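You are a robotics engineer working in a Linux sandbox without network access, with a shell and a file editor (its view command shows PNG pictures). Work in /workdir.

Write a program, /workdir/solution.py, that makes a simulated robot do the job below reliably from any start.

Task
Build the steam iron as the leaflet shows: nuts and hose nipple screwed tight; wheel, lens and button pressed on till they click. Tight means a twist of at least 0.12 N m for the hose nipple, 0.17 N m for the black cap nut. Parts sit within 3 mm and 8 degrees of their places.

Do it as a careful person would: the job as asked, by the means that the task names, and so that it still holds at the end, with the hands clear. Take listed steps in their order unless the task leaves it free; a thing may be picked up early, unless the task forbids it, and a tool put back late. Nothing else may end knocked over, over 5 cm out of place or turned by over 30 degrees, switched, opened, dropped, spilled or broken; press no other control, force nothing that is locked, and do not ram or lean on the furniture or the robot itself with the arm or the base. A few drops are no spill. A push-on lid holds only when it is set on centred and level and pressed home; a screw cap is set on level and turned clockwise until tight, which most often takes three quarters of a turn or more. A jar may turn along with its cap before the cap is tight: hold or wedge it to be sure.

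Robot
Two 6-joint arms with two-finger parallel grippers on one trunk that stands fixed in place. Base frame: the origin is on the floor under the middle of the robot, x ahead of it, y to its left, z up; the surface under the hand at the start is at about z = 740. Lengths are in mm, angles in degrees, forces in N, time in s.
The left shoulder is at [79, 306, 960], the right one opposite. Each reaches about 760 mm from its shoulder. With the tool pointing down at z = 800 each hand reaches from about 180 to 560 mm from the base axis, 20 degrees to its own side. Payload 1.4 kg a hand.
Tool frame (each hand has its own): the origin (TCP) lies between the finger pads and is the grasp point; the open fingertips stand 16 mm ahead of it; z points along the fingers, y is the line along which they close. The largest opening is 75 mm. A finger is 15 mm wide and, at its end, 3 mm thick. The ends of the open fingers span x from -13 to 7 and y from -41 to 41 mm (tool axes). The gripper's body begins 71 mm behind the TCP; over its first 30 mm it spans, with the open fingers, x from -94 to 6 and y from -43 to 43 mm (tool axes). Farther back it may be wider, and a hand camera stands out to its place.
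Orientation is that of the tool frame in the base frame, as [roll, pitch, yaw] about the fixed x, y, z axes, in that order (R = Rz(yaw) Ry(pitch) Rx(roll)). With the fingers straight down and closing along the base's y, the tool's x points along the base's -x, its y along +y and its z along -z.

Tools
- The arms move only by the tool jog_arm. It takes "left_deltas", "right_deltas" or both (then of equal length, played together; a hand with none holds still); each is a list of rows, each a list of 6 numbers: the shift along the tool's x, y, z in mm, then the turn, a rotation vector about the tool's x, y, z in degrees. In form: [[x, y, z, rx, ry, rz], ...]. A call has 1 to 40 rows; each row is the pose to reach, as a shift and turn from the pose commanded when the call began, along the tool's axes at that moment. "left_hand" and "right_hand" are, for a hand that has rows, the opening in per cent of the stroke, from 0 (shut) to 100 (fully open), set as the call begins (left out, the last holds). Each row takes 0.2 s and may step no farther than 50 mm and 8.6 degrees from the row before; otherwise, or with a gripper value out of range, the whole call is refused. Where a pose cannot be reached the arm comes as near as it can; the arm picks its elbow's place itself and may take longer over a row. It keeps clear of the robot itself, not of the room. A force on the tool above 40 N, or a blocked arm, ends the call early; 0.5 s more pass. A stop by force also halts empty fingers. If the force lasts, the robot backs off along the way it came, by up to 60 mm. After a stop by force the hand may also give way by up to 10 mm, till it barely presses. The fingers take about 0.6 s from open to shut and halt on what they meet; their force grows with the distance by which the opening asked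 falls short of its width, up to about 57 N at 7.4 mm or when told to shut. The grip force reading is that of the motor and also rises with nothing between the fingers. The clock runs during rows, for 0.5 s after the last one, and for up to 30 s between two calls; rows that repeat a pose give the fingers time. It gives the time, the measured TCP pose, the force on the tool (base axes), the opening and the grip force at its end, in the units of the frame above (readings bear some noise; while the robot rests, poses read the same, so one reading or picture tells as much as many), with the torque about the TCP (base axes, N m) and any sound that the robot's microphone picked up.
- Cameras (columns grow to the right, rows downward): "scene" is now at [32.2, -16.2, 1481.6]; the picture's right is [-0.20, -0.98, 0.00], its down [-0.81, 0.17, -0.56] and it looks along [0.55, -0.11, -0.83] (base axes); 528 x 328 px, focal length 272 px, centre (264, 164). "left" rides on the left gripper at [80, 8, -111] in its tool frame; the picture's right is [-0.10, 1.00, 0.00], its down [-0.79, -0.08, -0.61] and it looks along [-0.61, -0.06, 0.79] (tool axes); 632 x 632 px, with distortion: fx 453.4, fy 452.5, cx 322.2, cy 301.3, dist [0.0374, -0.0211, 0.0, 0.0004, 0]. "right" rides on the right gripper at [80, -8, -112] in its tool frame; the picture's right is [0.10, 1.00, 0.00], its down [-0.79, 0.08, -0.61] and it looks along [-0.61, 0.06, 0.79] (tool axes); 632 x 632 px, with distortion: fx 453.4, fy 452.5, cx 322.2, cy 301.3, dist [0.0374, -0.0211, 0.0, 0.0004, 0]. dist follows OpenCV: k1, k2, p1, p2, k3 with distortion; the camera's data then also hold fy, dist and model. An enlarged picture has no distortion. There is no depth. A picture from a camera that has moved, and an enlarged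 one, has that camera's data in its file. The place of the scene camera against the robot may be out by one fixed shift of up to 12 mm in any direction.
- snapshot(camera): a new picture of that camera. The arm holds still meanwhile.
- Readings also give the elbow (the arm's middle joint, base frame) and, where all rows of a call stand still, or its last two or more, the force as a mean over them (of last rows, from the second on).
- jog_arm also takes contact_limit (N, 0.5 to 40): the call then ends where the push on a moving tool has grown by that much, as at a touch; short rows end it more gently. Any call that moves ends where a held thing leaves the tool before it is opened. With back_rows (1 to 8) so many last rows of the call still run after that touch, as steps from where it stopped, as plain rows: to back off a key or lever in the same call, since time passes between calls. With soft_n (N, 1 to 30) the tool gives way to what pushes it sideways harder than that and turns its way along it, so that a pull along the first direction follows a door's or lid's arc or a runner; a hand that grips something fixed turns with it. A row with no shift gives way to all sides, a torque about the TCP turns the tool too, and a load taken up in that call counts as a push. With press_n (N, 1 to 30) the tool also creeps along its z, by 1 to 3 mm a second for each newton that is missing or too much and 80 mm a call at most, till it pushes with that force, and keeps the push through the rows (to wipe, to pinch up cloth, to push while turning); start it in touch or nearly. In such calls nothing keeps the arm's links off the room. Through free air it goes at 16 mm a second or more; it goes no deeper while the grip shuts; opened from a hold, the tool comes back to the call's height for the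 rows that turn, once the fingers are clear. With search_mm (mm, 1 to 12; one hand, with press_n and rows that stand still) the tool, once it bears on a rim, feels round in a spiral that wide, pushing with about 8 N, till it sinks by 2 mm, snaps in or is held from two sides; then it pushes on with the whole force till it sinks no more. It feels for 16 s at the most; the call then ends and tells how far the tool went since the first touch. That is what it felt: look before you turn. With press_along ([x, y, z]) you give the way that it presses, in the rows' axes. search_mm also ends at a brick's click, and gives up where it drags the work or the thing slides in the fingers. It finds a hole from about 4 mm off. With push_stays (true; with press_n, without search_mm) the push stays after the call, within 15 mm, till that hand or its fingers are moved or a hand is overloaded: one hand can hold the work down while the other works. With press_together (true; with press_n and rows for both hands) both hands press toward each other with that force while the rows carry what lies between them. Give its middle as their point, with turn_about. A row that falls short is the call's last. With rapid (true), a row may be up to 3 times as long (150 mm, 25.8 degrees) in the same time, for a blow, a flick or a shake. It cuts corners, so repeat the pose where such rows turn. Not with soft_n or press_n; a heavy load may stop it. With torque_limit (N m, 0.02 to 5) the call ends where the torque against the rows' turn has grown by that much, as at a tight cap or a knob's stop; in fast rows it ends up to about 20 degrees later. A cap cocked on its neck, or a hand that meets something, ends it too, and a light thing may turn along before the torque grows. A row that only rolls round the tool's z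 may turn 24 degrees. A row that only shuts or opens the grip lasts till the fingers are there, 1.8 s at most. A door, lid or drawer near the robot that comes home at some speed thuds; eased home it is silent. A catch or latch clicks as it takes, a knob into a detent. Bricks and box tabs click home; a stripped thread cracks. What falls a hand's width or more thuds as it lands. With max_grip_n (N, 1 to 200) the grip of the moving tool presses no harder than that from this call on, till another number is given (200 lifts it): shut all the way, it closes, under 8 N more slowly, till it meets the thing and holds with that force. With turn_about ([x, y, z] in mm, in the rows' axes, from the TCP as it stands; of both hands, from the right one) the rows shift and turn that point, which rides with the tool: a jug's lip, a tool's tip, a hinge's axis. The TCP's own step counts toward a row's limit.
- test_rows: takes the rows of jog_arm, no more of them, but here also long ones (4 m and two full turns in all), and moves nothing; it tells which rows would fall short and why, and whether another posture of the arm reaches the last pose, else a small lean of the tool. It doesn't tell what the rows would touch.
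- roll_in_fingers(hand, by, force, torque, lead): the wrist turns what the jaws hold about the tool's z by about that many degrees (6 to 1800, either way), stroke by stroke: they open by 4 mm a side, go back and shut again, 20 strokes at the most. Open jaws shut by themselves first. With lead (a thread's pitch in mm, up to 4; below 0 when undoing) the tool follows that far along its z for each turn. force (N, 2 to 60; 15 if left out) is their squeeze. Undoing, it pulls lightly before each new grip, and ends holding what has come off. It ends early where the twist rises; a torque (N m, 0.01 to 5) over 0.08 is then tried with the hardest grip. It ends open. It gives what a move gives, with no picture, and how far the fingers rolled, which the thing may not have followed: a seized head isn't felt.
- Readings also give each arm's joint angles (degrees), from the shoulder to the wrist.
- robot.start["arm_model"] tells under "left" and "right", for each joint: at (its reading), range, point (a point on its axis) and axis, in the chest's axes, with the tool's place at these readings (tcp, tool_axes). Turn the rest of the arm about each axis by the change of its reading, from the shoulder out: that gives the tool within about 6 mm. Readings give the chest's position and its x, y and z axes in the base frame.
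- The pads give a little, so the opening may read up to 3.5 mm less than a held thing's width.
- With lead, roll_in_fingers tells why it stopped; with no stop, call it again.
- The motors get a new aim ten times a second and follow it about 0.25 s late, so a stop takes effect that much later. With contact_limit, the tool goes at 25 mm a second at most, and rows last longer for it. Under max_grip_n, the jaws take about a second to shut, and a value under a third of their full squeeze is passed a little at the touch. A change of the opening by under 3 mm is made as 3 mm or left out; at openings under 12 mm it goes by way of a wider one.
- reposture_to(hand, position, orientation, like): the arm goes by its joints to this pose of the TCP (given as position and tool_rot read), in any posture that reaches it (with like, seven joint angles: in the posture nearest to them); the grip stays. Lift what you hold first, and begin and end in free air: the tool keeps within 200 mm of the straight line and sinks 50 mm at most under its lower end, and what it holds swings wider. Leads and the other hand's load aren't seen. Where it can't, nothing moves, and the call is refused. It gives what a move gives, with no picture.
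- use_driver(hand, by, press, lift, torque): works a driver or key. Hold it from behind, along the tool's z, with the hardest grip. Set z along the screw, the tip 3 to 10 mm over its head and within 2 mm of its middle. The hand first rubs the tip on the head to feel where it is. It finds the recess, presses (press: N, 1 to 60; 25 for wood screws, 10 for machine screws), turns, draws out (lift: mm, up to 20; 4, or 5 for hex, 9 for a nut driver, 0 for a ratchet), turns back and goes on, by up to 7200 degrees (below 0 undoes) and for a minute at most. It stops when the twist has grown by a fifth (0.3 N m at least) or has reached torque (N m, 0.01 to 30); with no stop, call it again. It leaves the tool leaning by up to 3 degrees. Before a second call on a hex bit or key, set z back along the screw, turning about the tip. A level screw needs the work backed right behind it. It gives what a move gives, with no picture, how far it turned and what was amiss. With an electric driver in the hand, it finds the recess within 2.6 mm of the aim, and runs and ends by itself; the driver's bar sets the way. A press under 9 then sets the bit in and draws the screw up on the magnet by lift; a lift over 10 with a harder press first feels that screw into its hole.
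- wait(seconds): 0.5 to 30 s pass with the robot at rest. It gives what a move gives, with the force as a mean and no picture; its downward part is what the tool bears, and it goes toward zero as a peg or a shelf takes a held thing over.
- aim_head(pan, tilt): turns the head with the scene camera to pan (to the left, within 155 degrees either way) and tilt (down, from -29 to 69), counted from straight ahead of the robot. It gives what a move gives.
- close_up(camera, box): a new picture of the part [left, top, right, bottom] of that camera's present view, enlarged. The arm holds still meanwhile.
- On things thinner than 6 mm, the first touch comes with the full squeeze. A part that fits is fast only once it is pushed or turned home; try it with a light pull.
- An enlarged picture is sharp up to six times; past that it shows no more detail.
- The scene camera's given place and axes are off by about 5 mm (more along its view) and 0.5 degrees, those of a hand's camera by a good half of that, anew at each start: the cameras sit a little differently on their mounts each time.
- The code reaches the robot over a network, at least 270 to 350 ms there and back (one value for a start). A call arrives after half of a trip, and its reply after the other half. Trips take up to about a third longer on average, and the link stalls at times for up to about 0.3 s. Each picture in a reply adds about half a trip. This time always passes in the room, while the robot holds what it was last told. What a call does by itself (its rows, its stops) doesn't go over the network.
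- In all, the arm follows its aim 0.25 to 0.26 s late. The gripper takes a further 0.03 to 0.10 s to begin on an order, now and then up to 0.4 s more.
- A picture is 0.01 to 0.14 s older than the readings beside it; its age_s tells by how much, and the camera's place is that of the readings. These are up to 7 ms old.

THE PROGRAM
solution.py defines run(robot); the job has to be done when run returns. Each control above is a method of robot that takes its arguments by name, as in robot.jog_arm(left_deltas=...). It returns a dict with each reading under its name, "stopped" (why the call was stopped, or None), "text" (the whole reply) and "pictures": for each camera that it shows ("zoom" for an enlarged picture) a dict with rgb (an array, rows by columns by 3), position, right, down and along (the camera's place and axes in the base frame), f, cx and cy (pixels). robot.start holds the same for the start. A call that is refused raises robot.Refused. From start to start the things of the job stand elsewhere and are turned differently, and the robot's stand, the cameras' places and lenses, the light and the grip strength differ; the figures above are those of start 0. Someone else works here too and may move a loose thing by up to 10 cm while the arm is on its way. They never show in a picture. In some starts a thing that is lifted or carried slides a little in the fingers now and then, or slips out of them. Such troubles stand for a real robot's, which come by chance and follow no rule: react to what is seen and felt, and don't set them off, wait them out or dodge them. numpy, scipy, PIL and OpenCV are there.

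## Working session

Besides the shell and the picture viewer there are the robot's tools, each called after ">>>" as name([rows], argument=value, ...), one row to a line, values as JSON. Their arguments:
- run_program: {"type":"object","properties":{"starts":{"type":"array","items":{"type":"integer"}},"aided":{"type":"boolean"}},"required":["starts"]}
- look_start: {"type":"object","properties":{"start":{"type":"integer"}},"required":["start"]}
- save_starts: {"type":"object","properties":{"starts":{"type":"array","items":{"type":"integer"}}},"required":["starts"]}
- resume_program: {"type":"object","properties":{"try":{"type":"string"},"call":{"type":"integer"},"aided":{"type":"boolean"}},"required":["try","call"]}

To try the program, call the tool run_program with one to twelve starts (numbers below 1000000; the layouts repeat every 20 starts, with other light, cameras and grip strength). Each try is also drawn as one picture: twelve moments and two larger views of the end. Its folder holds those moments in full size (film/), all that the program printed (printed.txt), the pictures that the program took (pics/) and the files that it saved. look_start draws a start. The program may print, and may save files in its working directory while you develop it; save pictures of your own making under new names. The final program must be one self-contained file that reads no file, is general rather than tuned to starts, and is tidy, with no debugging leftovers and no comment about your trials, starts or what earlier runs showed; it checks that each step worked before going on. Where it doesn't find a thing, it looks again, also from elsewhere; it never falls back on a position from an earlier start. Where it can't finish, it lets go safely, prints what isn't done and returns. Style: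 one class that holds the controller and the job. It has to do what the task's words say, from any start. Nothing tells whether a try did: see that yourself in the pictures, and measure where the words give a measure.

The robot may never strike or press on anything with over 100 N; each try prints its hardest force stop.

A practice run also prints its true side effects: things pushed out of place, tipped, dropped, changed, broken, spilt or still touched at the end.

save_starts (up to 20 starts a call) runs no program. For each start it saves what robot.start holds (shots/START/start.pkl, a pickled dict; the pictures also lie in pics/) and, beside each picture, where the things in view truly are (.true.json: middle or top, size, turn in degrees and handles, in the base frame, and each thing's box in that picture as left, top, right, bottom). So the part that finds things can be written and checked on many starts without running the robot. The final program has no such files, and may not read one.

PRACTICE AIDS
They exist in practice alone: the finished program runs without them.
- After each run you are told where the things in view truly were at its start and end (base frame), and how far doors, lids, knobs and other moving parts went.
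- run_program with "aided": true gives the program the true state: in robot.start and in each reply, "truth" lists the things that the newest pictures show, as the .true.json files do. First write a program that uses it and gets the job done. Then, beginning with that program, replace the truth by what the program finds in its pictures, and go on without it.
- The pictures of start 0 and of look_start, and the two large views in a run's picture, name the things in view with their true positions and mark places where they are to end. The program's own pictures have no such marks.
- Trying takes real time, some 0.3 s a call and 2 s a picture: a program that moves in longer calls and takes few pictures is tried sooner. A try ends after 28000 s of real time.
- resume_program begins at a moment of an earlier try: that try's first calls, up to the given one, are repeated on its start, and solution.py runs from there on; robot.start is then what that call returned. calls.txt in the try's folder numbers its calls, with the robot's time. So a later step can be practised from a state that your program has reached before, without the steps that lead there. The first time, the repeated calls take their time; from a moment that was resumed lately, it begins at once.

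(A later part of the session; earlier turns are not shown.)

```bash
cd /workdir && sed -n 860,1280p src/h_robot.py
```

```text
        """Draws a part that stands too far off nearer, in the loop of the element."""
        hook, inward = self.part_for(0), bearing(hand, self.where(name)[:3, 3]) + np.pi
        if not np.isfinite(self.takings(hook)[hand][RAKE, 0]):
            costs = np.where(np.arange(len(holds('element')[0])) == RAKE, 0, np.inf)
            if not self.relay(hook, putting={arm: costs if arm == hand else costs + np.inf for arm in SIDE}):
                raise RuntimeError('there is no room to take the element as a rake')
        self.take(hand, hook, RAKE, 0)
        world = self.world([name])

        def loop_at(shift, pitch, height=6.0):
            loop = level(self.where(name)[:3, 3] + shift + UP * height, inward)
            T = loop @ pose(R=turn(1, -np.radians(pitch))) @ pose((-LOOP_X, 0, 0))
            lift = next((z for z in range(0, 10, 2) if clearance(self.shapes[hook], lifted(T, z), world, 0) >= 0), 10)
            return lifted(T, lift) @ inverse(self.frames[hook][1])

        draws = [turn(2, inward + angle)[:, 0] * length
                 for angle in np.radians(range(-30, 31, 10)) for length in range(10, 81, 4)]
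        now = self.where(name)
        draws = [draw for draw in draws if all(clearance(self.shapes[name], pose(share * draw) @ now, world, 2) >= 2
                                               for share in np.linspace(0.1, 1, 10))]
        draw = min(draws, key=lambda draw: np.linalg.norm(now[:3, 3] + draw - arm_base(hand)), default=None)
        if draw is None:
            raise RuntimeError('there is no room to draw the %s nearer' % kind_of(name))
        short = 4 * turn(2, inward)[:, 0]
        pitch = next((pitch for pitch in (10, 8, 6, 4) if self.aim(hand, loop_at(short, pitch))[2] > STRETCHED), 2)
        self.log('rake', self.where(name)[:3, 3], draw, pitch, [(p, round(np.degrees(self.aim(hand, loop_at(short, p))[2])), round(apply(loop_at(short, p) @ self.frames[hook][1], (-68, 0, 4))[2] - TABLE)) for p in (2, 4, 6, 8, 10)], round(apply(loop_at(draw + LOOP_SLACK * unit(draw), 12) @ self.frames[hook][1], (-68, 0, 4))[2] - TABLE))  #dev
        self.travel(hand, loop_at(short, pitch, 75))
        for height in (75, 58):
            self.settle(hand, loop_at(short, pitch, height), 2.5, apply(self.frames[hook][1], (LOOP_X, 0, 0)))
            self.find(hand, [name, hook], self.where(name)[:3, 3] + UP * 30, 1.8)
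        for height in (58, 27):
            self.move(hand, loop_at(short, pitch, height), speed=8.0)
            self.settle(hand, loop_at(short, pitch, height), 2.0, apply(self.frames[hook][1], (LOOP_X, 0, 0)))
        self.move(hand, loop_at(short, pitch), speed=5.0, learn=False)
        self.move(hand, loop_at(draw + LOOP_SLACK * unit(draw), 12), speed=5.0, learn=False)
        self.move(hand, loop_at(draw, 12), speed=5.0, learn=False)
        self.move(hand, loop_at(draw, 12, 65), speed=8.0)
        self.add(name, None, pose(draw) @ self.where(name), spread(6, 6, 0, 0, 0, 0))
        self.find(hand, [name], self.where(name)[:3, 3] + UP * 30, 1.8)
        self.put_aside()

    def gather(self):
        """Brings the thermostat within easy reach, while the element is still at hand as a rake."""
        name = self.part_for(KINDS.index('thermostat'))
        for _ in range(4):
            place = self.where(name)[:3, 3]
            hand = min(SIDE, key=lambda hand: np.linalg.norm(place - arm_base(hand)))
            if np.linalg.norm((place - arm_base(hand))[:2]) < 675:
                return
            self.travel(hand, self.aloft(hand, tool_pose(place, bearing(hand, place), np.radians(35)), TABLE + 110), 30)
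            self.find(hand, [name])
            if not self.relay(name):
                self.rake(hand, name)

    def shift_iron(self):
        """Takes the iron by a stud to where it is built best, in as many goes as the arms need."""
        goal, (grips, _, _, firm) = self.choose_station(), holds(IRON)
        for _ in range(5):
            now = self.where(IRON)
            if span(gap(now, goal)) < 18:
                return
            taking, world, ways = self.takings(IRON), self.world(self.assembly()), [(np.inf,)]
            swing = wrap(yaw_of(goal) - yaw_of(now))
            turnings = (swing, swing - np.copysign(2 * np.pi, swing))
            for share, turning in itertools.product((1, 0.75, 0.5, 0.3), turnings):
                path = np.array([level(now[:3, 3] + s * (goal - now)[:3, 3], yaw_of(now) + s * turning)
                                 for s in np.linspace(0, share, 25)])
                if clearance(SHAPES[IRON], path[-1], world, 8) < 8:
                    continue
                for lift, hand in itertools.product((3, 30, 75), SIDE):
                    if min(clearance(SHAPES[IRON], lifted(T, max(lift - 15, 0)), world, 8) for T in path[2:]) >= 8:
                        costs = taking[hand][:, 0] + self.effort(hand, lifted(path, lift)[:, None] @ grips).max(0)
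                        costs[(firm & (self.done < 7)) != (lift > 3)] = np.inf
                        cost = costs.min() + 14 * (1 - share) + abs(turning) + lift / 25
                        ways.append((cost, hand, costs.argmin(), lift, path))
            way = min(ways, key=lambda way: way[0])
            self.log('shift', *way[:4])  #dev
            if not np.isfinite(way[0]):
                return
            _, hand, hold, lift, path = way
            self.take(hand, IRON, hold, 0)
            tools = lifted(path @ grips[hold], lift)
            self.move(hand, tools[0], speed=14.0)
            self.settle(hand, tools[0], 4.0, PAD)
            self.follow(hand, tools, speed=25.0 if lift > 3 else 10.0)
            self.set_down(hand, IRON, path[-1])
            if not self.look(hand, [IRON]):
                self.survey()

    # ------------------------------------------------------------------------- putting together

    def seat(self):
        """This step's seat on the iron, shifted with the part that guides it."""
        kind, seat, entry, _ = STEPS[self.done]
        for name in self.assembly():
            if kind_of(name) == GUIDES.get(kind):
                T = self.frames[name][1]
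                return np.r_[apply(T, (*seat[:2], entry - T[2, 3]))[:2], seat[2]]
        return np.array(seat, float)

    def offsets(self, name):
        """Where the middle of a part's foot, or its two holes, stand from this step's seat."""
        ends = spots((-STUD_X, STUD_X) if kind_of(name) in LONG else (0,), (0,), 0)
        parent, T = self.frames[name]
        if parent in SIDE:
            T = inverse(self.where(IRON)) @ self.tool(parent) @ T
        return apply(T, ends) - ends - self.seat()

    def height(self, name):
        return self.offsets(name)[:, 2].max()

    def choose_spin(self, hand, name, present=None):
        """How a held part is best turned about its seat, as it lies in the fingers, and where it is let go."""
        kind, iron = KINDS[self.done], self.where(IRON)
        planned, width = self.puttings(self.done, iron[None])[hand][0, self.hold], holds(kind)[1][self.hold]
        ways = [(np.inf,)]
        for spin in np.flatnonzero(np.isfinite(planned)):
            T = pose(self.seat()) @ spins(kind)[spin] @ inverse(self.frames[name][1])
            meant, (cost, drop) = seatings(self.done)[0][self.hold, spin], seating(self.done, T, width)
            slid, turned = np.linalg.norm(gap(meant, T).reshape(2, 3), axis=1)
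            if not np.isfinite(cost) and (kind in LONG or slid < 3 and turned < np.radians(5)):
                cost, drop = seating(self.done, meant, width)
                cost += 4
            cost += planned[spin] + min(self.effort(hand, iron @ T), 10) - 2 * (spin == present)
            ways.append((cost, spin, drop))
        if not np.isfinite(min(ways)[0]):
            self.put_aside()
            raise RuntimeError('the seat of the %s cannot be reached with this hold' % kind)
        return min(ways)[1:]

    def mount(self, hand, name):
        """Brings a held part over its seat, lines it up by sight and puts it on."""
        kind, seat, entry, ending = STEPS[self.done]
        (spin, drop), long, way_in = self.choose_spin(hand, name), kind in LONG, entry - seat[2]

        def at(height, shift=(0, 0)):
            place = self.where(IRON) @ pose(self.seat() + (*shift, height)) @ spins(kind)[spin]
            return place @ inverse(self.frames[name][1])

        def hovering(shift):
            return swung(hand, at(way_in, shift), 6)

        def mouth():
            return apply(self.frames[name][1], (0, 0, STUD_TOP - entry if kind == 'cover' else 0))

        def sighting():
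            spot = apply(self.tool(hand), mouth()) - UP * 45 * (kind == 'cover')
            return hand, [IRON, name], spot, 1.8 if long else 3.0

        def gone_in():
            self.relax(hand)
            self.look(*sighting())
            self.log('entered', kind, way_in - self.height(name), self.offsets(name).round(1).tolist(), self.snapped)  #dev
            deep = way_in - self.height(name) > (4.5 if ending == 'slide' else 2.5)
            return self.snapped or deep and np.linalg.norm(self.offsets(name)[:, :2], axis=1).max() < 3 + 1.5 * long

        top, aside = CLEAR - seat[2], ASIDE.get(kind, 0)
        for _ in range(2):
            self.travel(hand, min(at(top, (0, aside)), at(top, (0, -aside)), key=lambda T: self.effort(hand, T)))
            if not self.look(hand, [IRON, name]):
                self.find(hand, [IRON, name], (apply(self.where(IRON), seat) + self.where(name)[:3, 3]) / 2, 1.8)
            better, drop = self.choose_spin(hand, name, spin)
            if better == spin:
                break
            self.log('other spin', spin, better)  #dev
            spin = better
        if aside:
            self.move(hand, lifted(self.tool(hand), max(top - self.offsets(name)[:, 2].min(), 0)))
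        self.move(hand, at(top), speed=25.0)
        if top > way_in + 30:
            self.settle(hand, at(top), 2.5, mouth(), long)
        depth, misses, self.snapped = max(way_in - 12, -2), [], False
        for attempt, (x, y, share) in enumerate(TRIALS):
            bias = -share * np.mean(misses, 0).clip(-2.5, 2.5) if misses else np.zeros(2)
            if attempt:
                self.move(hand, lifted(self.tool(hand), way_in + 4 - self.offsets(name)[:, 2].min()), speed=6.0)
            if attempt > 1 or kind == 'cover':
                self.call_witness(hand)
            self.move(hand, hovering(bias + (x, y)), speed=14.0)
            for count, tolerance in enumerate((1.2, 0.55, 0.55, 0.7, 0.9)[attempt > 0:]):
                self.settle(hand, hovering(bias + (x, y)), tolerance, mouth(), long, True)
                self.find(*sighting())
                miss = np.linalg.norm(self.miss(hand, hovering(bias + (x, y)), mouth(), long, True)[0])
                self.log('hover', kind, miss, self.offsets(name).round(1).tolist(), bias)  #dev
                if miss > 9 and count:
                    raise RuntimeError('something keeps the %s from its seat' % kind)
                if miss < min(tolerance + 0.25, 0.8):
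                    break
            start = self.tool(hand)
            arc = [swung(hand, start, rise) for rise in np.linspace(0, at(way_in - 2)[2, 3] - start[2, 3], 4)]
            self.follow(hand, arc + line(arc[-1], at(depth, bias)), speed=3.0, learn=False)
            if gone_in():
                break
            misses.append(self.offsets(name)[:, :2].mean(0) - bias - (x, y))
            centred = np.linalg.norm(self.offsets(name)[0, :2]) < 1 and self.height(name) < way_in + 2
            if ending in ('snap', 'push') and centred:
                self.move(hand, at(depth), speed=3.0, learn=False)
                self.push(hand, PUSH[ending])
            elif (attempt % 3 == 2 or ending == 'push') and not long and lean_of(start) > np.radians(150):
                self.move(hand, at(depth), speed=3.0, learn=False)
                self.push(hand, 8, search_mm=4)
                self.move(hand, at(depth), speed=3.0, learn=False)
            else:
                continue
            if gone_in():
                break
        else:
            raise RuntimeError('the %s did not go on' % kind)
        if ending == 'slide':
            for _ in range(3):
                with contextlib.suppress(RuntimeError):
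                    self.move(hand, at(drop - 1), speed=5.0, learn=False, contact_limit=22)
                if self.height(name) < drop + 6:
                    break
                self.relax(hand)
                self.look(*sighting())
        elif ending != 'lay':
            self.push(hand, 10 if ending == 'snap' and self.snapped else PUSH[ending])
        self.log('seated', kind, self.height(name), self.snapped)  #dev
        self.let_go_at = self.height(name)
        place = pose(self.seat() + UP * (ending == 'screw') * self.height(name)) @ spins(kind)[spin]
        self.forget(name)
        self.add(name, IRON, place, spread(0.5, 0.5, 1.2, 0.2, 0.2, 0.6 * long))
        self.open_fingers(hand, opening_for(self.width(hand) + 1, 3.5))

    def sweep(self, hand, name, point, width):
        """The longest clockwise run of yaws at which an upright tool fits about a point of a part on the iron."""
        centre, world = apply(self.where(name), point), self.world([name])
        yaws = bearing(hand, centre) + np.radians(np.arange(120, -121, -7.5))
        tools = np.array([tool_pose(centre, yaw) for yaw in yaws])
        return yaws[longest_run([effort < 2.5 and effort + crowding(T, width, world, TABLE) < 3.5
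                                 for T, effort in zip(tools, self.effort(hand, tools))])]

    def come_to(self, name, point, width):
        """Brings the fingers of the hand that can turn most about a point of a part there; gives it and its yaws."""
        sweeps = {hand: self.sweep(hand, name, point, width) for hand in SIDE}
        hand = max(SIDE, key=lambda hand: len(sweeps[hand]) * (1 if hand in self.parked else 1.4))
        if not len(sweeps[hand]):
            raise RuntimeError('the %s cannot be reached on the iron' % kind_of(name))

        def goal(height):
            T = tool_pose(apply(self.where(name), point), np.median(sweeps[hand]))
            return self.aloft(hand, T, T[2, 3] + height)

        if np.linalg.norm(gap(self.tool(hand), goal(0))[:3]) > 6 or lean_of(self.tool(hand)) < np.radians(175):
            self.travel(hand, goal(TABLE + CLEAR + 25 - goal(0)[2, 3]), width)
            for height in (25, 0):
                self.find(hand, [IRON])
                self.move(hand, goal(height), speed=14.0)
                self.settle(hand, goal(height), 1.2, PAD)
        return hand, sweeps[hand]

    def tighten(self, name):
        """Turns a part clockwise till it resists with more than the twist that is asked, also in a new grip."""
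        kind = kind_of(name)
        point, width = holds(kind)[0][0][:3, 3], holds(kind)[1][0]
        hand, yaws = self.come_to(name, point, opening_for(width, 4))
        if len(yaws) < 5:
            raise RuntimeError('there is no room to turn the %s' % kind)

        def tools():
            return np.array([tool_pose(apply(self.where(name), point), yaw) for yaw in yaws])

        squeeze, resisted = 5.5, 0
        for _ in range(450 // len(yaws)):
            here = np.argmin([span(gap(self.tool(hand), T)) for T in tools()])
            back = paced(hand, self.aim(hand, [self.tool(hand), *tools()[here::-1]]), 46.0, 3.0)
            self.drive(hand, [self.angles[hand]] * 4 + back, opening_for(width, 4))
            self.doubts[IRON] = self.doubts[IRON] + spread(1, 1, 0, 0, 0, 1)
            self.doubts[name] = self.doubts[name] + spread(0, 0, 0.6, 0, 0, 0)
            self.find(hand, [IRON, name])
            self.settle(hand, tools()[0], 1.2, PAD)
            self.set_fingers(hand, width - squeeze)
            goals, twists = self.aim(hand, lifted(tools(), -2)), []
            for stage in np.split(goals, range(4, len(goals) - 2, 6)):
                reply = self.drive(hand, list(stage), learn=False)
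                if reply['stopped'] or self.width(hand) < width - 3:
                    raise RuntimeError('the fingers lost the %s' % kind)
                twists.append(reply[hand + '_ft_torque'][2] - WRIST_DRAG)
                if twists[-1] > TIGHT[kind]:
                    break
            self.log('stroke', kind, 7.5 * len(yaws), 'h', self.height(name), np.array(twists) + WRIST_DRAG, 'lag', np.degrees(stage[-1] - self.angles[hand])[5], 'w', self.width(hand), reply[hand + '_gripper_force'])  #dev
            resisted = resisted + 1 if twists[-1] > TIGHT[kind] else 0
            if resisted > 1 and len(twists) == 1 or resisted > 3 and self.height(name) < 3.5:
                self.open_fingers(hand, opening_for(width, 4))
                return hand
            if np.median(twists) > 0.03:
                squeeze = 9.0
        raise RuntimeError('the %s did not get tight' % kind)

    def tamp(self, name):
        """Presses on a part with the tips of the shut fingers."""
        point = (24 * (kind_of(name) in LONG), 0, self.shapes[name]['skin'][:, 2].max() + 20)
        hand, _ = self.come_to(name, point, 0)
        self.push(hand, 30 if STEPS[self.done][3] == 'snap' else 15)
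        return hand

    def inspect(self, hand, name):
        """Draws back and looks at a part on its seat, from other places too if need be."""
        self.rise(hand, TABLE + CLEAR + 20)
        centre, seated = apply(self.where(IRON), self.seat()), level(self.seat(), yaw_of(self.frames[name][1]))
        depth = 0.7 if STEPS[self.done][3] in ('lay', 'slide') else 1.5
        doubt = spread(0.6, 0.6, depth, 0.2, 0.2, 0.6 * (kind_of(name) in LONG))
        stuck, seen_from = lifted(seated, self.let_go_at), []
        for _ in range(3):
            for T in (seated, stuck)[:1 + (self.let_go_at > 6)]:
                self.add(name, IRON, T, doubt)
                if self.look(hand, [IRON, name], self.where(name)[:3, 3], 1.8 if kind_of(name) in LONG else 3.0):
                    self.log('check', name, self.height(name), self.frames[name][1][:2, 3] - STEPS[self.done][1][:2], self.snapped)  #dev
                    return
            self.add(name, IRON, seated, doubt)
            tools = [T for T in self.viewpoints(hand, centre, TABLE + CLEAR + 45 - centre[2], (0, 13, 24))
                     if all(span(gap(T, other)) > 300 for other in seen_from)]
            if not tools or len(seen_from) == 2:
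                break
            seen_from.append(tools[0])
            self.travel(hand, tools[0], 60)
        if self.look(hand, [IRON], centre):
            self.forget(name)
        raise RuntimeError('the %s is not seen on its seat' % kind_of(name))

    def do_step(self):
        """Does what is still to be done for the present step, and checks it."""
        kind, seat, _, ending = STEPS[self.done]
        if not any(map(self.carried, SIDE)) and len(self.assembly()) == self.done + 1:
            reached = np.isfinite(list(self.puttings(self.done, self.where(IRON)[None]).values())).any()
            if self.station is None or span(gap(self.station, self.where(IRON))) > 35 or not reached:
                self.shift_iron()
                self.station = self.where(IRON)
            if self.done == 0:
                self.gather()
        if self.part_for(self.done) in self.loose():
            self.fetch()
        name = self.part_for(self.done)
        hand = self.frames[name][0]
        if hand in SIDE:
            self.mount(hand, name)
        elif ending != 'screw':
            hand = self.tamp(name)
        if ending == 'screw':
            hand = self.tighten(name)
        for tamped in range(3):
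            hand = self.tamp(name) if tamped else hand
            self.inspect(hand, name)
            if self.height(name) < 3.5 and (self.snapped or ending != 'snap' or tamped == 2):
                T = self.frames[name][1]
                place = level(seat + np.r_[(T[:2, 3] - seat[:2]).clip(-1.5, 1.5), 0], yaw_of(T))
                return self.add(name, IRON, place, spread(0.7, 0.7, 0.3, 0.1, 0.1, 0.5 * (kind in LONG)))
        raise RuntimeError('the %s is not home' % kind)

    # ------------------------------------------------------------------------- the job

    def free_hands(self):
        """Opens the hands that hold no loose part, and sets the iron down if it is held."""
        for hand in SIDE:
            for name in self.carried(hand):
                self.frames[hand] = (None, self.tool(hand))
                if name == IRON:
                    self.set_down(hand, IRON, level([*self.where(IRON)[:2, 3], TABLE], yaw_of(self.where(IRON))))
                elif self.width(hand) < 2:
                    self.forget(name)
                    self.trouble_at = self.tool(hand)[:3, 3]
            if hand not in self.parked and not self.carried(hand):
                self.open_fingers(hand, opening_for(self.width(hand), 4))

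    def put_aside(self):
        """Sets what is held down on the table."""
        for hand in SIDE:
            for name in self.carried(hand):
                way = (np.inf,)
                if self.hold is not None:
                    taking = {other: np.full(len(holds(kind_of(name))[0]), np.inf) for other in SIDE}
                    taking[hand][self.hold] = 0
                    way = self.choose_stop(name, taking)
                if not np.isfinite(way[0]):
                    self.hold = None
                    way = self.choose_release(name, [(0, hand, inverse(self.frames[name][1]), self.width(hand))])
                if np.isfinite(way[0]):
                    self.stop_over(hand, name, way[-1])

    def take_stock(self, setbacks):
        """Empties the hands and finds everything anew; the more setbacks there were, the less is taken on trust."""
        self.free_hands()
        if setbacks in (3, 5):
            self.doubt_readings()
        if any(map(self.carried, SIDE)):
            self.find_iron(*self.head_map())
            self.put_aside()
        if not any(map(self.carried, SIDE)):
            self.survey()
        if setbacks in (2, 4):
            self.disturbed |= set(names_of(KINDS[self.done])) & set(self.loose())

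    def build(self):
        """Goes through the steps; after a setback it takes stock anew and tries again."""
        setbacks, troubles = 0, (RuntimeError, ValueError, LookupError, self.robot.Refused)
        self.find_mounts()
        while self.done < len(STEPS) and setbacks < 7:
            try:
                if setbacks or IRON not in self.shapes:
                    self.take_stock(setbacks)
                self.begin()  #dev
                self.do_step()
                self.done, setbacks = self.done + 1, 0
            except troubles as trouble:
                print('Setback:', trouble)
                self.log('SETBACK', self.done, trouble, '' if isinstance(trouble, RuntimeError) else traceback.format_exc())  #dev
                setbacks += 1
        for action in (self.free_hands, self.put_aside, *(functools.partial(self.park, hand) for hand in SIDE)):
            with contextlib.suppress(*troubles):
                action()
        left = KINDS[self.done:]
        print('Not done: ' + ', '.join(left) if left else 'The iron is built.')


def run(robot):
    IronBuilder(robot).build()
```

```bash
cd /workdir && cat src/c_vision.py dev/refit.py
```

```text
# ----------------------------------------------------------------------------- fitting shapes to pictures

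def world_pose(frames, name):
    """frames maps a name to (parent, pose in the parent); the base frame is None."""
    if name is None:
        return np.eye(4)
    parent, T = frames[name]
    return world_pose(frames, parent) @ T


def lineage(frames, name):
    return [] if name is None else [name] + lineage(frames, frames[name][0])


def make_view(picture, frame):
    """An undistorted picture with its colour gradients; frame names its camera."""
    f = np.array([picture['f'], picture.get('fy', picture['f'])])
    centre = np.array([picture['cx'], picture['cy']]) - 0.5
    image = np.asarray(picture['rgb'], np.float32)
    if 'dist' in picture:
        lens = np.array([[f[0], 0, centre[0]], [0, f[1], centre[1]], [0, 0, 1]])
        distortion = np.asarray(picture['dist'], float)
        maps = cv2.initUndistortRectifyMap(lens, distortion, None, lens, image.shape[1::-1], cv2.CV_32FC2)
        image = sample(image, maps[0])
    image = cv2.GaussianBlur(image, (0, 0), 1.0)
    gx, gy = (cv2.Sobel(image, cv2.CV_32F, dx, 1 - dx, scale=1 / 8) for dx in (1, 0))
    noise = float(np.median(np.sqrt((gx * gx).sum(2))))
    return {'frame': frame, 'image': image, 'gx': gx, 'gy': gy, 'floor': max(3.0 * noise, 0.8),
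            'f': f, 'centre': centre, 'size': np.array(image.shape[1::-1])}


def project(view, camera, points):
    local = (np.asarray(points, float) - camera[:3, 3]) @ camera[:3, :3]
    return view['centre'] + view['f'] * local[..., :2] / np.maximum(local[..., 2:], 1e-3), local


def sample(image, uv):
    return cv2.remap(image, uv[..., 0].astype(np.float32), uv[..., 1].astype(np.float32), cv2.INTER_LINEAR,
                     borderMode=cv2.BORDER_REPLICATE)


def outline_of(shape, eye):
    """Points and directions of a shape's creases and of its contours as seen from eye."""
    points, directions = [shape['points']], [shape['directions']]
    for T, (r0, z0), (r1, z1) in shape['cones']:
        e = (eye - T[:3, 3]) @ T[:3, :3]
        cosine = (r0 + (r1 - r0) / (z1 - z0) * (e[2] - z0)) / max(np.hypot(e[0], e[1]), 1e-6)
        if abs(cosine) < 1:
            for angle in np.arctan2(e[1], e[0]) + np.array([-1, 1]) * np.arccos(cosine):
                c, s = np.cos(angle), np.sin(angle)
                p, d = line_samples(*apply(T, [(r0 * c, r0 * s, z0), (r1 * c, r1 * s, z1)]))
                points.append(p)
                directions.append(d)
    return np.vstack(points), np.vstack(directions)


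def blocked(shape, eye, points, margin):
    """Which points lie behind one of the shape's convex solids, these grown by margin."""
    hidden = np.zeros(len(points), bool)
    rays = points - eye
    for normals, offsets, centre, radius in shape['solids']:
        along = np.clip(rays @ (centre - eye) / (rays * rays).sum(1), 0, 1)
        passing = np.linalg.norm(eye + along[:, None] * rays - centre, axis=1)
        near = np.flatnonzero(~hidden & (passing < radius + margin))
        if len(near) and (normals @ eye + offsets).max() > margin:
            slope = rays[near] @ normals.T
            t = (margin - offsets - normals @ eye) / np.where(np.abs(slope) < 1e-9, 1e-9, slope)
            hidden[near] = np.where(slope < 0, t, 0).max(1).clip(0) < np.where(slope >= 0, t, 1).min(1).clip(None, 1)
    return hidden


def hidden_points(frames, shapes, eye, points, own=None):
    """Which world points the bodies hide from eye; what may shift against own hides a little more."""
    hidden = np.zeros(len(points), bool)
    for name, shape in shapes.items():
        back = inverse(world_pose(frames, name))
        together = own is not None and lineage(frames, name)[-1] == lineage(frames, own)[-1]
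        margin = -0.15 if together else shape['margin']
        hidden[~hidden] = blocked(shape, apply(back, eye), apply(back, points[~hidden]), margin)
    return hidden


def model_edges(frames, shapes, view, name, spacing=5.0):
    """The visible edge samples of a body, thinned out: their points and directions in its own frame."""
    camera, T = world_pose(frames, view['frame']), world_pose(frames, name)
    points, directions = outline_of(shapes[name], apply(inverse(T), camera[:3, 3]))
    uv, local = project(view, camera, apply(T, points))
    keep = np.flatnonzero((local[:, 2] > 20) & (uv > 4).all(1) & (uv < view['size'] - 5).all(1))
    keep = keep[~hidden_points(frames, shapes, camera[:3, 3], apply(T, points[keep]), name)]
    step = project(view, camera, apply(T, points[keep] + 0.1 * directions[keep]))[0] - uv[keep]
    travelled = np.cumsum(np.minimum(np.linalg.norm(np.diff(uv[keep], axis=0, prepend=0), axis=1), spacing))
    first = np.diff(travelled // spacing, prepend=-1) > 0
    keep = keep[first & (np.linalg.norm(step, axis=1) * local[keep, 2] > 0.03 * view['f'][0])]
    return points[keep], directions[keep]


def edge_geometry(frames, view, name, points, directions):
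    """Pixels, pixel normals, world points and the pixel shift along the normal for each mm that a point moves."""
    camera, T = world_pose(frames, view['frame']), world_pose(frames, name)
    world = apply(T, points)
    uv, local = project(view, camera, world)
    tangent = unit(project(view, camera, apply(T, points + 0.1 * directions))[0] - uv)
    normal = np.c_[-tangent[:, 1], tangent[:, 0]]
    scaled = normal * view['f'] / local[:, 2:]
    lever = np.c_[scaled, -(scaled * local[:, :2]).sum(1) / local[:, 2]] @ camera[:3, :3].T
    return uv, normal, world, lever


def edge_candidates(view, uv, normal, reach):
    """Offsets along each normal at which the picture has an edge of that direction, and how clear it is (0 to 1)."""
    steps = np.arange(-reach - 1.0, reach + 2.0)
    tangent = np.c_[normal[:, 1], -normal[:, 0]]
    line = uv[:, None] + steps[None, :, None] * normal[:, None]
    gx, gy = (sum(sample(view[g], line + k * tangent[:, None]) for k in (-1.5, 0, 1.5)) / 3 for g in ('gx', 'gy'))
    across, along = (np.linalg.norm(gx * v[:, None, None, 0] + gy * v[:, None, None, 1], axis=2)
                     for v in (normal, tangent))
    before, here, after = across[:, :-2], across[:, 1:-1], across[:, 2:]
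    peak = (here > before) & (here >= after) & (here > view['floor']) & (along[:, 1:-1] < 0.5 * here)
    offsets = steps[1:-1] + np.where(peak, 0.5 * (before - after) / np.minimum(before - 2 * here + after, -1e-6), 0)
    return offsets, peak * (here - view['floor']) / (here + 2.0 * view['floor'])


def edge_maps(view):
    """Half-size maps of how clear an edge is, for eight directions of its normal."""
    if 'maps' not in view:
        gx, gy = (cv2.resize(view[g], None, fx=0.5, fy=0.5, interpolation=cv2.INTER_AREA) for g in ('gx', 'gy'))
        xx, xy, yy = (gx * gx).sum(2), (gx * gy).sum(2), (gy * gy).sum(2)
        strength = np.sqrt(xx + yy)
        clear = np.clip(strength - 0.7 * view['floor'], 0, None) / (strength + 2.0 * view['floor'])
        direction = np.arctan2(2 * xy, xx - yy)
        maps = [clear * np.clip(np.cos(direction - k * np.pi / 4), 0, 1) ** 4 for k in range(8)]
        view['maps'] = [cv2.GaussianBlur(m, (0, 0), 0.8) - 0.7 * cv2.GaussianBlur(m, (0, 0), 4.0) for m in maps]
    return view['maps']


def best_shift(view, uv, normal, reach, spins, growths):
    """Shifts, spins and scales the samples till they lie best on edges; gives the score and the pixels moved so."""
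    r = int(reach / 2) + 1
    pad = 2 * r + 90
    maps = [np.pad(m, pad) for m in edge_maps(view)]
    stride = len(uv) // 400 + 1
    middle, best = uv.mean(0), (-np.inf, uv)
    distance = np.hypot(*np.mgrid[-r:r + 1, -r:r + 1]) / r
    for spin, growth in itertools.product(spins, growths):
        moved = middle + (1 + growth) * (uv - middle) @ turn(2, spin)[:2, :2].T
        bins = np.round((np.arctan2(normal[:, 1], normal[:, 0]) + spin) * 8 / np.pi).astype(int) % 8
        score = np.zeros((2 * r + 1, 2 * r + 1), np.float32)
        for k, (u, v) in zip(bins[::stride], np.round((moved[::stride] - 0.5) / 2).astype(int) + pad):
            score += maps[k][v - r:v + r + 1, u - r:u + r + 1]
        score *= (1 - 0.2 * distance ** 2) / len(bins[::stride])
        v, u = np.unravel_index(score.argmax(), score.shape)
        if score[v, u] > best[0]:
            best = (score[v, u], moved + 2.0 * np.array([u - r, v - r]))
    return best


def edge_jacobian(frames, free, view, name, world, lever):
    """How the samples move along their normals with the twists of the free frames."""
    J = np.zeros((len(world), 6 * len(free)))
    for k, frame in enumerate(free):
        sign = (frame in lineage(frames, name)) - (frame in lineage(frames, view['frame']))
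        if sign:
            T = world_pose(frames, frame)
            J[:, 6 * k:6 * k + 6] = sign * np.c_[lever @ T[:3, :3], np.cross(world - T[:3, 3], lever) @ T[:3, :3]]
    return J


def spread(*sizes):
    """A covariance from three spreads in mm and three in degrees."""
    return np.diag(np.r_[sizes[:3], np.radians(sizes[3:])] ** 2 + 1e-10)


# The widths within which an edge counts, in pixels and in mm, narrowing from round to round.
ROUNDS = ((6.0, 0.8), (3.5, 0.5), (2.0, 0.2), (1.2, 0.08))


def fit(frames, shapes, sights, free, searches=()):
    """Moves the free frames so that the bodies' edges lie on those of the pictures.

    sights lists (view, body); free maps a frame to the covariance of its present pose, in its own axes;
    searches lists (view, bodies) that are first matched as a whole, one after the other, as far as they are unsure.
    Gives the new frames, the share and number of samples on an edge for each sight, and the new covariances.
    """
    start, frames = frames, dict(frames)
    prior = block_diag(*(np.linalg.inv(doubt) for doubt in free.values()))
    state, doubt = np.zeros(len(prior)), np.linalg.inv(prior)

    def solve(rows):
        H, g = prior, -prior @ state
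        for J, target, weight in rows:
            H = H + J.T @ (J * weight[:, None])
            g = g + J.T @ (target * weight)
        return np.linalg.solve(H, g), np.linalg.inv(H)

    def advance(step):
        state[:] += step
        for k, frame in enumerate(free):
            frames[frame] = (start[frame][0], start[frame][1] @ twist_pose(state[6 * k:6 * k + 6]))

    def linearise(view, name, edges):
        uv, normal, world, lever = edge_geometry(frames, view, name, *edges)
        return uv, normal, edge_jacobian(frames, free, view, name, world, lever), np.linalg.norm(lever, axis=1)

    goals = {}
    for view, names in searches:
        seen = [(name, model_edges(frames, shapes, view, name)) for name in names]
        if sum(len(edges[0]) for _, edges in seen) <= 12:
            continue
        uv, normal, J, _ = map(np.concatenate, zip(*(linearise(view, name, edges) for name, edges in seen)))
        arm = uv - uv.mean(0)
        plane = np.c_[normal, arm[:, 0] * normal[:, 1] - arm[:, 1] * normal[:, 0], (arm * normal).sum(1)]
        moves = np.linalg.solve(plane.T @ plane + np.diag([1, 1, 1e4, 1e4]), plane.T @ J)
        unsure = 3 * np.sqrt(np.diag(moves @ doubt @ moves.T))
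        steps = np.arange(-6, 7) / np.linalg.norm(arm, axis=1).max() * 4
        score, moved = best_shift(view, uv, normal, np.clip(unsure[:2].max(), 8, 130),
                                  steps[np.abs(steps) <= unsure[2]], steps[np.abs(steps) <= min(0.8 * unsure[3], 0.15)])
        if score < 0.05:
            continue
        for (name, edges), goal in zip(seen, np.split(moved, np.cumsum([len(edges[0]) for _, edges in seen]))):
            goals[id(view), name] = (view, name, edges, goal, min(20 / len(uv), 0.5) / (1 if len(names) == 1 else 10))
        for _ in range(2):
            rows = []
            for seen_in, name, edges, goal, weight in goals.values():
                uv, normal, J, scale = linearise(seen_in, name, edges)
                rows.append((J, ((goal - uv) * normal).sum(1), weight / (9 + scale ** 2)))
            step, doubt = solve(rows)
            advance(step)

    for pixels, mm in ROUNDS:
        seen = [model_edges(frames, shapes, view, name) for view, name in sights]
        for _ in range(4):
            found = []
            for (view, name), edges in zip(sights, seen):
                uv, normal, J, scale = linearise(view, name, edges)
                width = np.hypot(pixels, mm * scale)
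                candidates = edge_candidates(view, uv, normal, int(2.5 * width.max()) + 2) if len(uv) else (J, J)
                found.append((J, *candidates, width, scale))
            step = np.zeros(len(state))
            for _ in range(3):
                rows, support = [], []
                for J, offsets, clarity, width, scale in found:
                    match = clarity * np.exp(-0.5 * ((offsets - (J @ step)[:, None]) / width[:, None]) ** 2)
                    total = match.sum(1)
                    share = total / (total + 0.12)
                    target = (match * offsets).sum(1) / np.maximum(total, 1e-9)
                    rows.append((J, target, share / (0.4 * width ** 2 + (0.2 * scale) ** 2)))
                    support.append((float(share.mean()) if len(share) else 0.0, len(share)))
                step, doubt = solve(rows)
            advance(step)
            if all(np.abs(J @ step / width).max(initial=0) < 0.3 for J, _, _, width, _ in found):
                break
    return frames, support, {frame: doubt[6 * k:6 * k + 6, 6 * k:6 * k + 6] for k, frame in enumerate(free)}


def share_found(frames, sights, support, body, camera=None):
    """How much of the outline of a body, with all that it bears, lies on edges in the (camera's) best picture."""
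    totals = {}
    for (view, name), (share, count) in zip(sights, support):
        if body in lineage(frames, name) and camera in (None, view['frame']):
            totals[id(view)] = totals.get(id(view), 0) + np.array([share * count, count])
    return max((found / count for found, count in totals.values() if count > 14), default=0.0)
import sys,pickle,glob,json,cv2; sys.path.insert(0,'/workdir/dev')
import final_a as S, numpy as np
from mont import mont
np.set_printoptions(precision=2,suppress=True,linewidth=200)
def pic(run,s,k):
    f=glob.glob(f'/workdir/runs/{run:03d}_start{s}/pics/{k:03d}_*.png')[0]
    return dict(json.load(open(f[:-4]+'.json')),rgb=cv2.imread(f)[...,::-1].copy())
class R: pass
def job(s):
    r=R(); r.start=pickle.load(open(f'/workdir/shots/{s}/start.pkl','rb')); j=S.IronBuilder(r); j.find_mounts(); return j
def overlay(frames,shapes,view,names):
    im=np.ascontiguousarray((255*(view['image'].clip(0,255)/255)**0.7).astype('u1'))
    for name in names:
        e=S.model_edges(frames,shapes,view,name)
        if len(e[0]):
            uv,n,_,_=S.edge_geometry(frames,view,name,*e); o,c=S.edge_candidates(view,uv,n,3)
            for (u,w),ok in zip(uv,((np.abs(o)<1.5)*c).max(1)>0.05): cv2.circle(im,(int(u*16),int(w*16)),16,(0,255,0) if ok else (255,0,255),-1,cv2.LINE_AA,4)
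    return im
if __name__=='__main__':
  ims=[]
  for s,hand,ks,mid,yaw,done,w in ((126,'left',(306,347),(425,-61),-90,2,11.3),(132,'right',(890,937),(318,13),-91,14,18.0)):
    j=job(s); st=j.robot.start
    nominal=S.inverse(j.read(hand))@S.camera_pose(st['pictures'][hand])
    iron=S.level((*mid,740),np.radians(yaw))@S.pose((12.15,0,0))
    for k in ks:
        p=pic(24,s,k); T=S.camera_pose(p)@S.inverse(nominal)
        print(s,k,'read',T[:3,3],'tilt',np.degrees(np.pi-S.lean_of(T)),'q',np.degrees(S.joints(hand,T)))
        frames={**j.frames,hand:(None,T),'soleplate':(None,iron)}; shapes={'soleplate':S.SHAPES['soleplate'],hand:S.gripper_shape(round(w))}
        for i in range(done):
            n=f'{S.KINDS[i]} {i}'; frames[n]=('soleplate',S.pose(S.STEPS[i][1])); shapes[n]=S.SHAPES[S.KINDS[i]]
        view=S.make_view(p,hand+' camera'); names=[n for n in shapes if n!=hand]
        sights=[(view,n) for n in names]
        fr,sup,_=S.fit(frames,shapes,sights,{hand:S.spread(10,10,6,2,2,2)},[(view,names),(view,names)])
        g=S.gap(T,fr[hand][1]); print('  moved',g[:3],np.degrees(g[3:]),'share',S.share_found(fr,sights,sup,'soleplate'))
        kind=S.KINDS[done]; n=f'{kind} {done}'; shapes[n]=S.SHAPES[kind]; best=[]
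        for h,grip in enumerate(S.holds(kind)[0]):
            f2={**fr,n:(hand,S.inverse(grip))}
            if abs(np.degrees(S.lean_of(S.world_pose(f2,n))))>8: continue
            f3,sup,_=S.fit(f2,shapes,[(view,n)],{n:S.carried_doubt(grip,S.spread(1.5,0.3,1.5,0.8,3,0.8))},[(view,[n])])
            best.append((sup[0],h,f3)); print('  hold',h,sup)
        ims.append(overlay(max(best,key=lambda b:b[0])[2],shapes,view,names+[n]))
  mont(ims,4,'/tmp/a.png',0.75)
```

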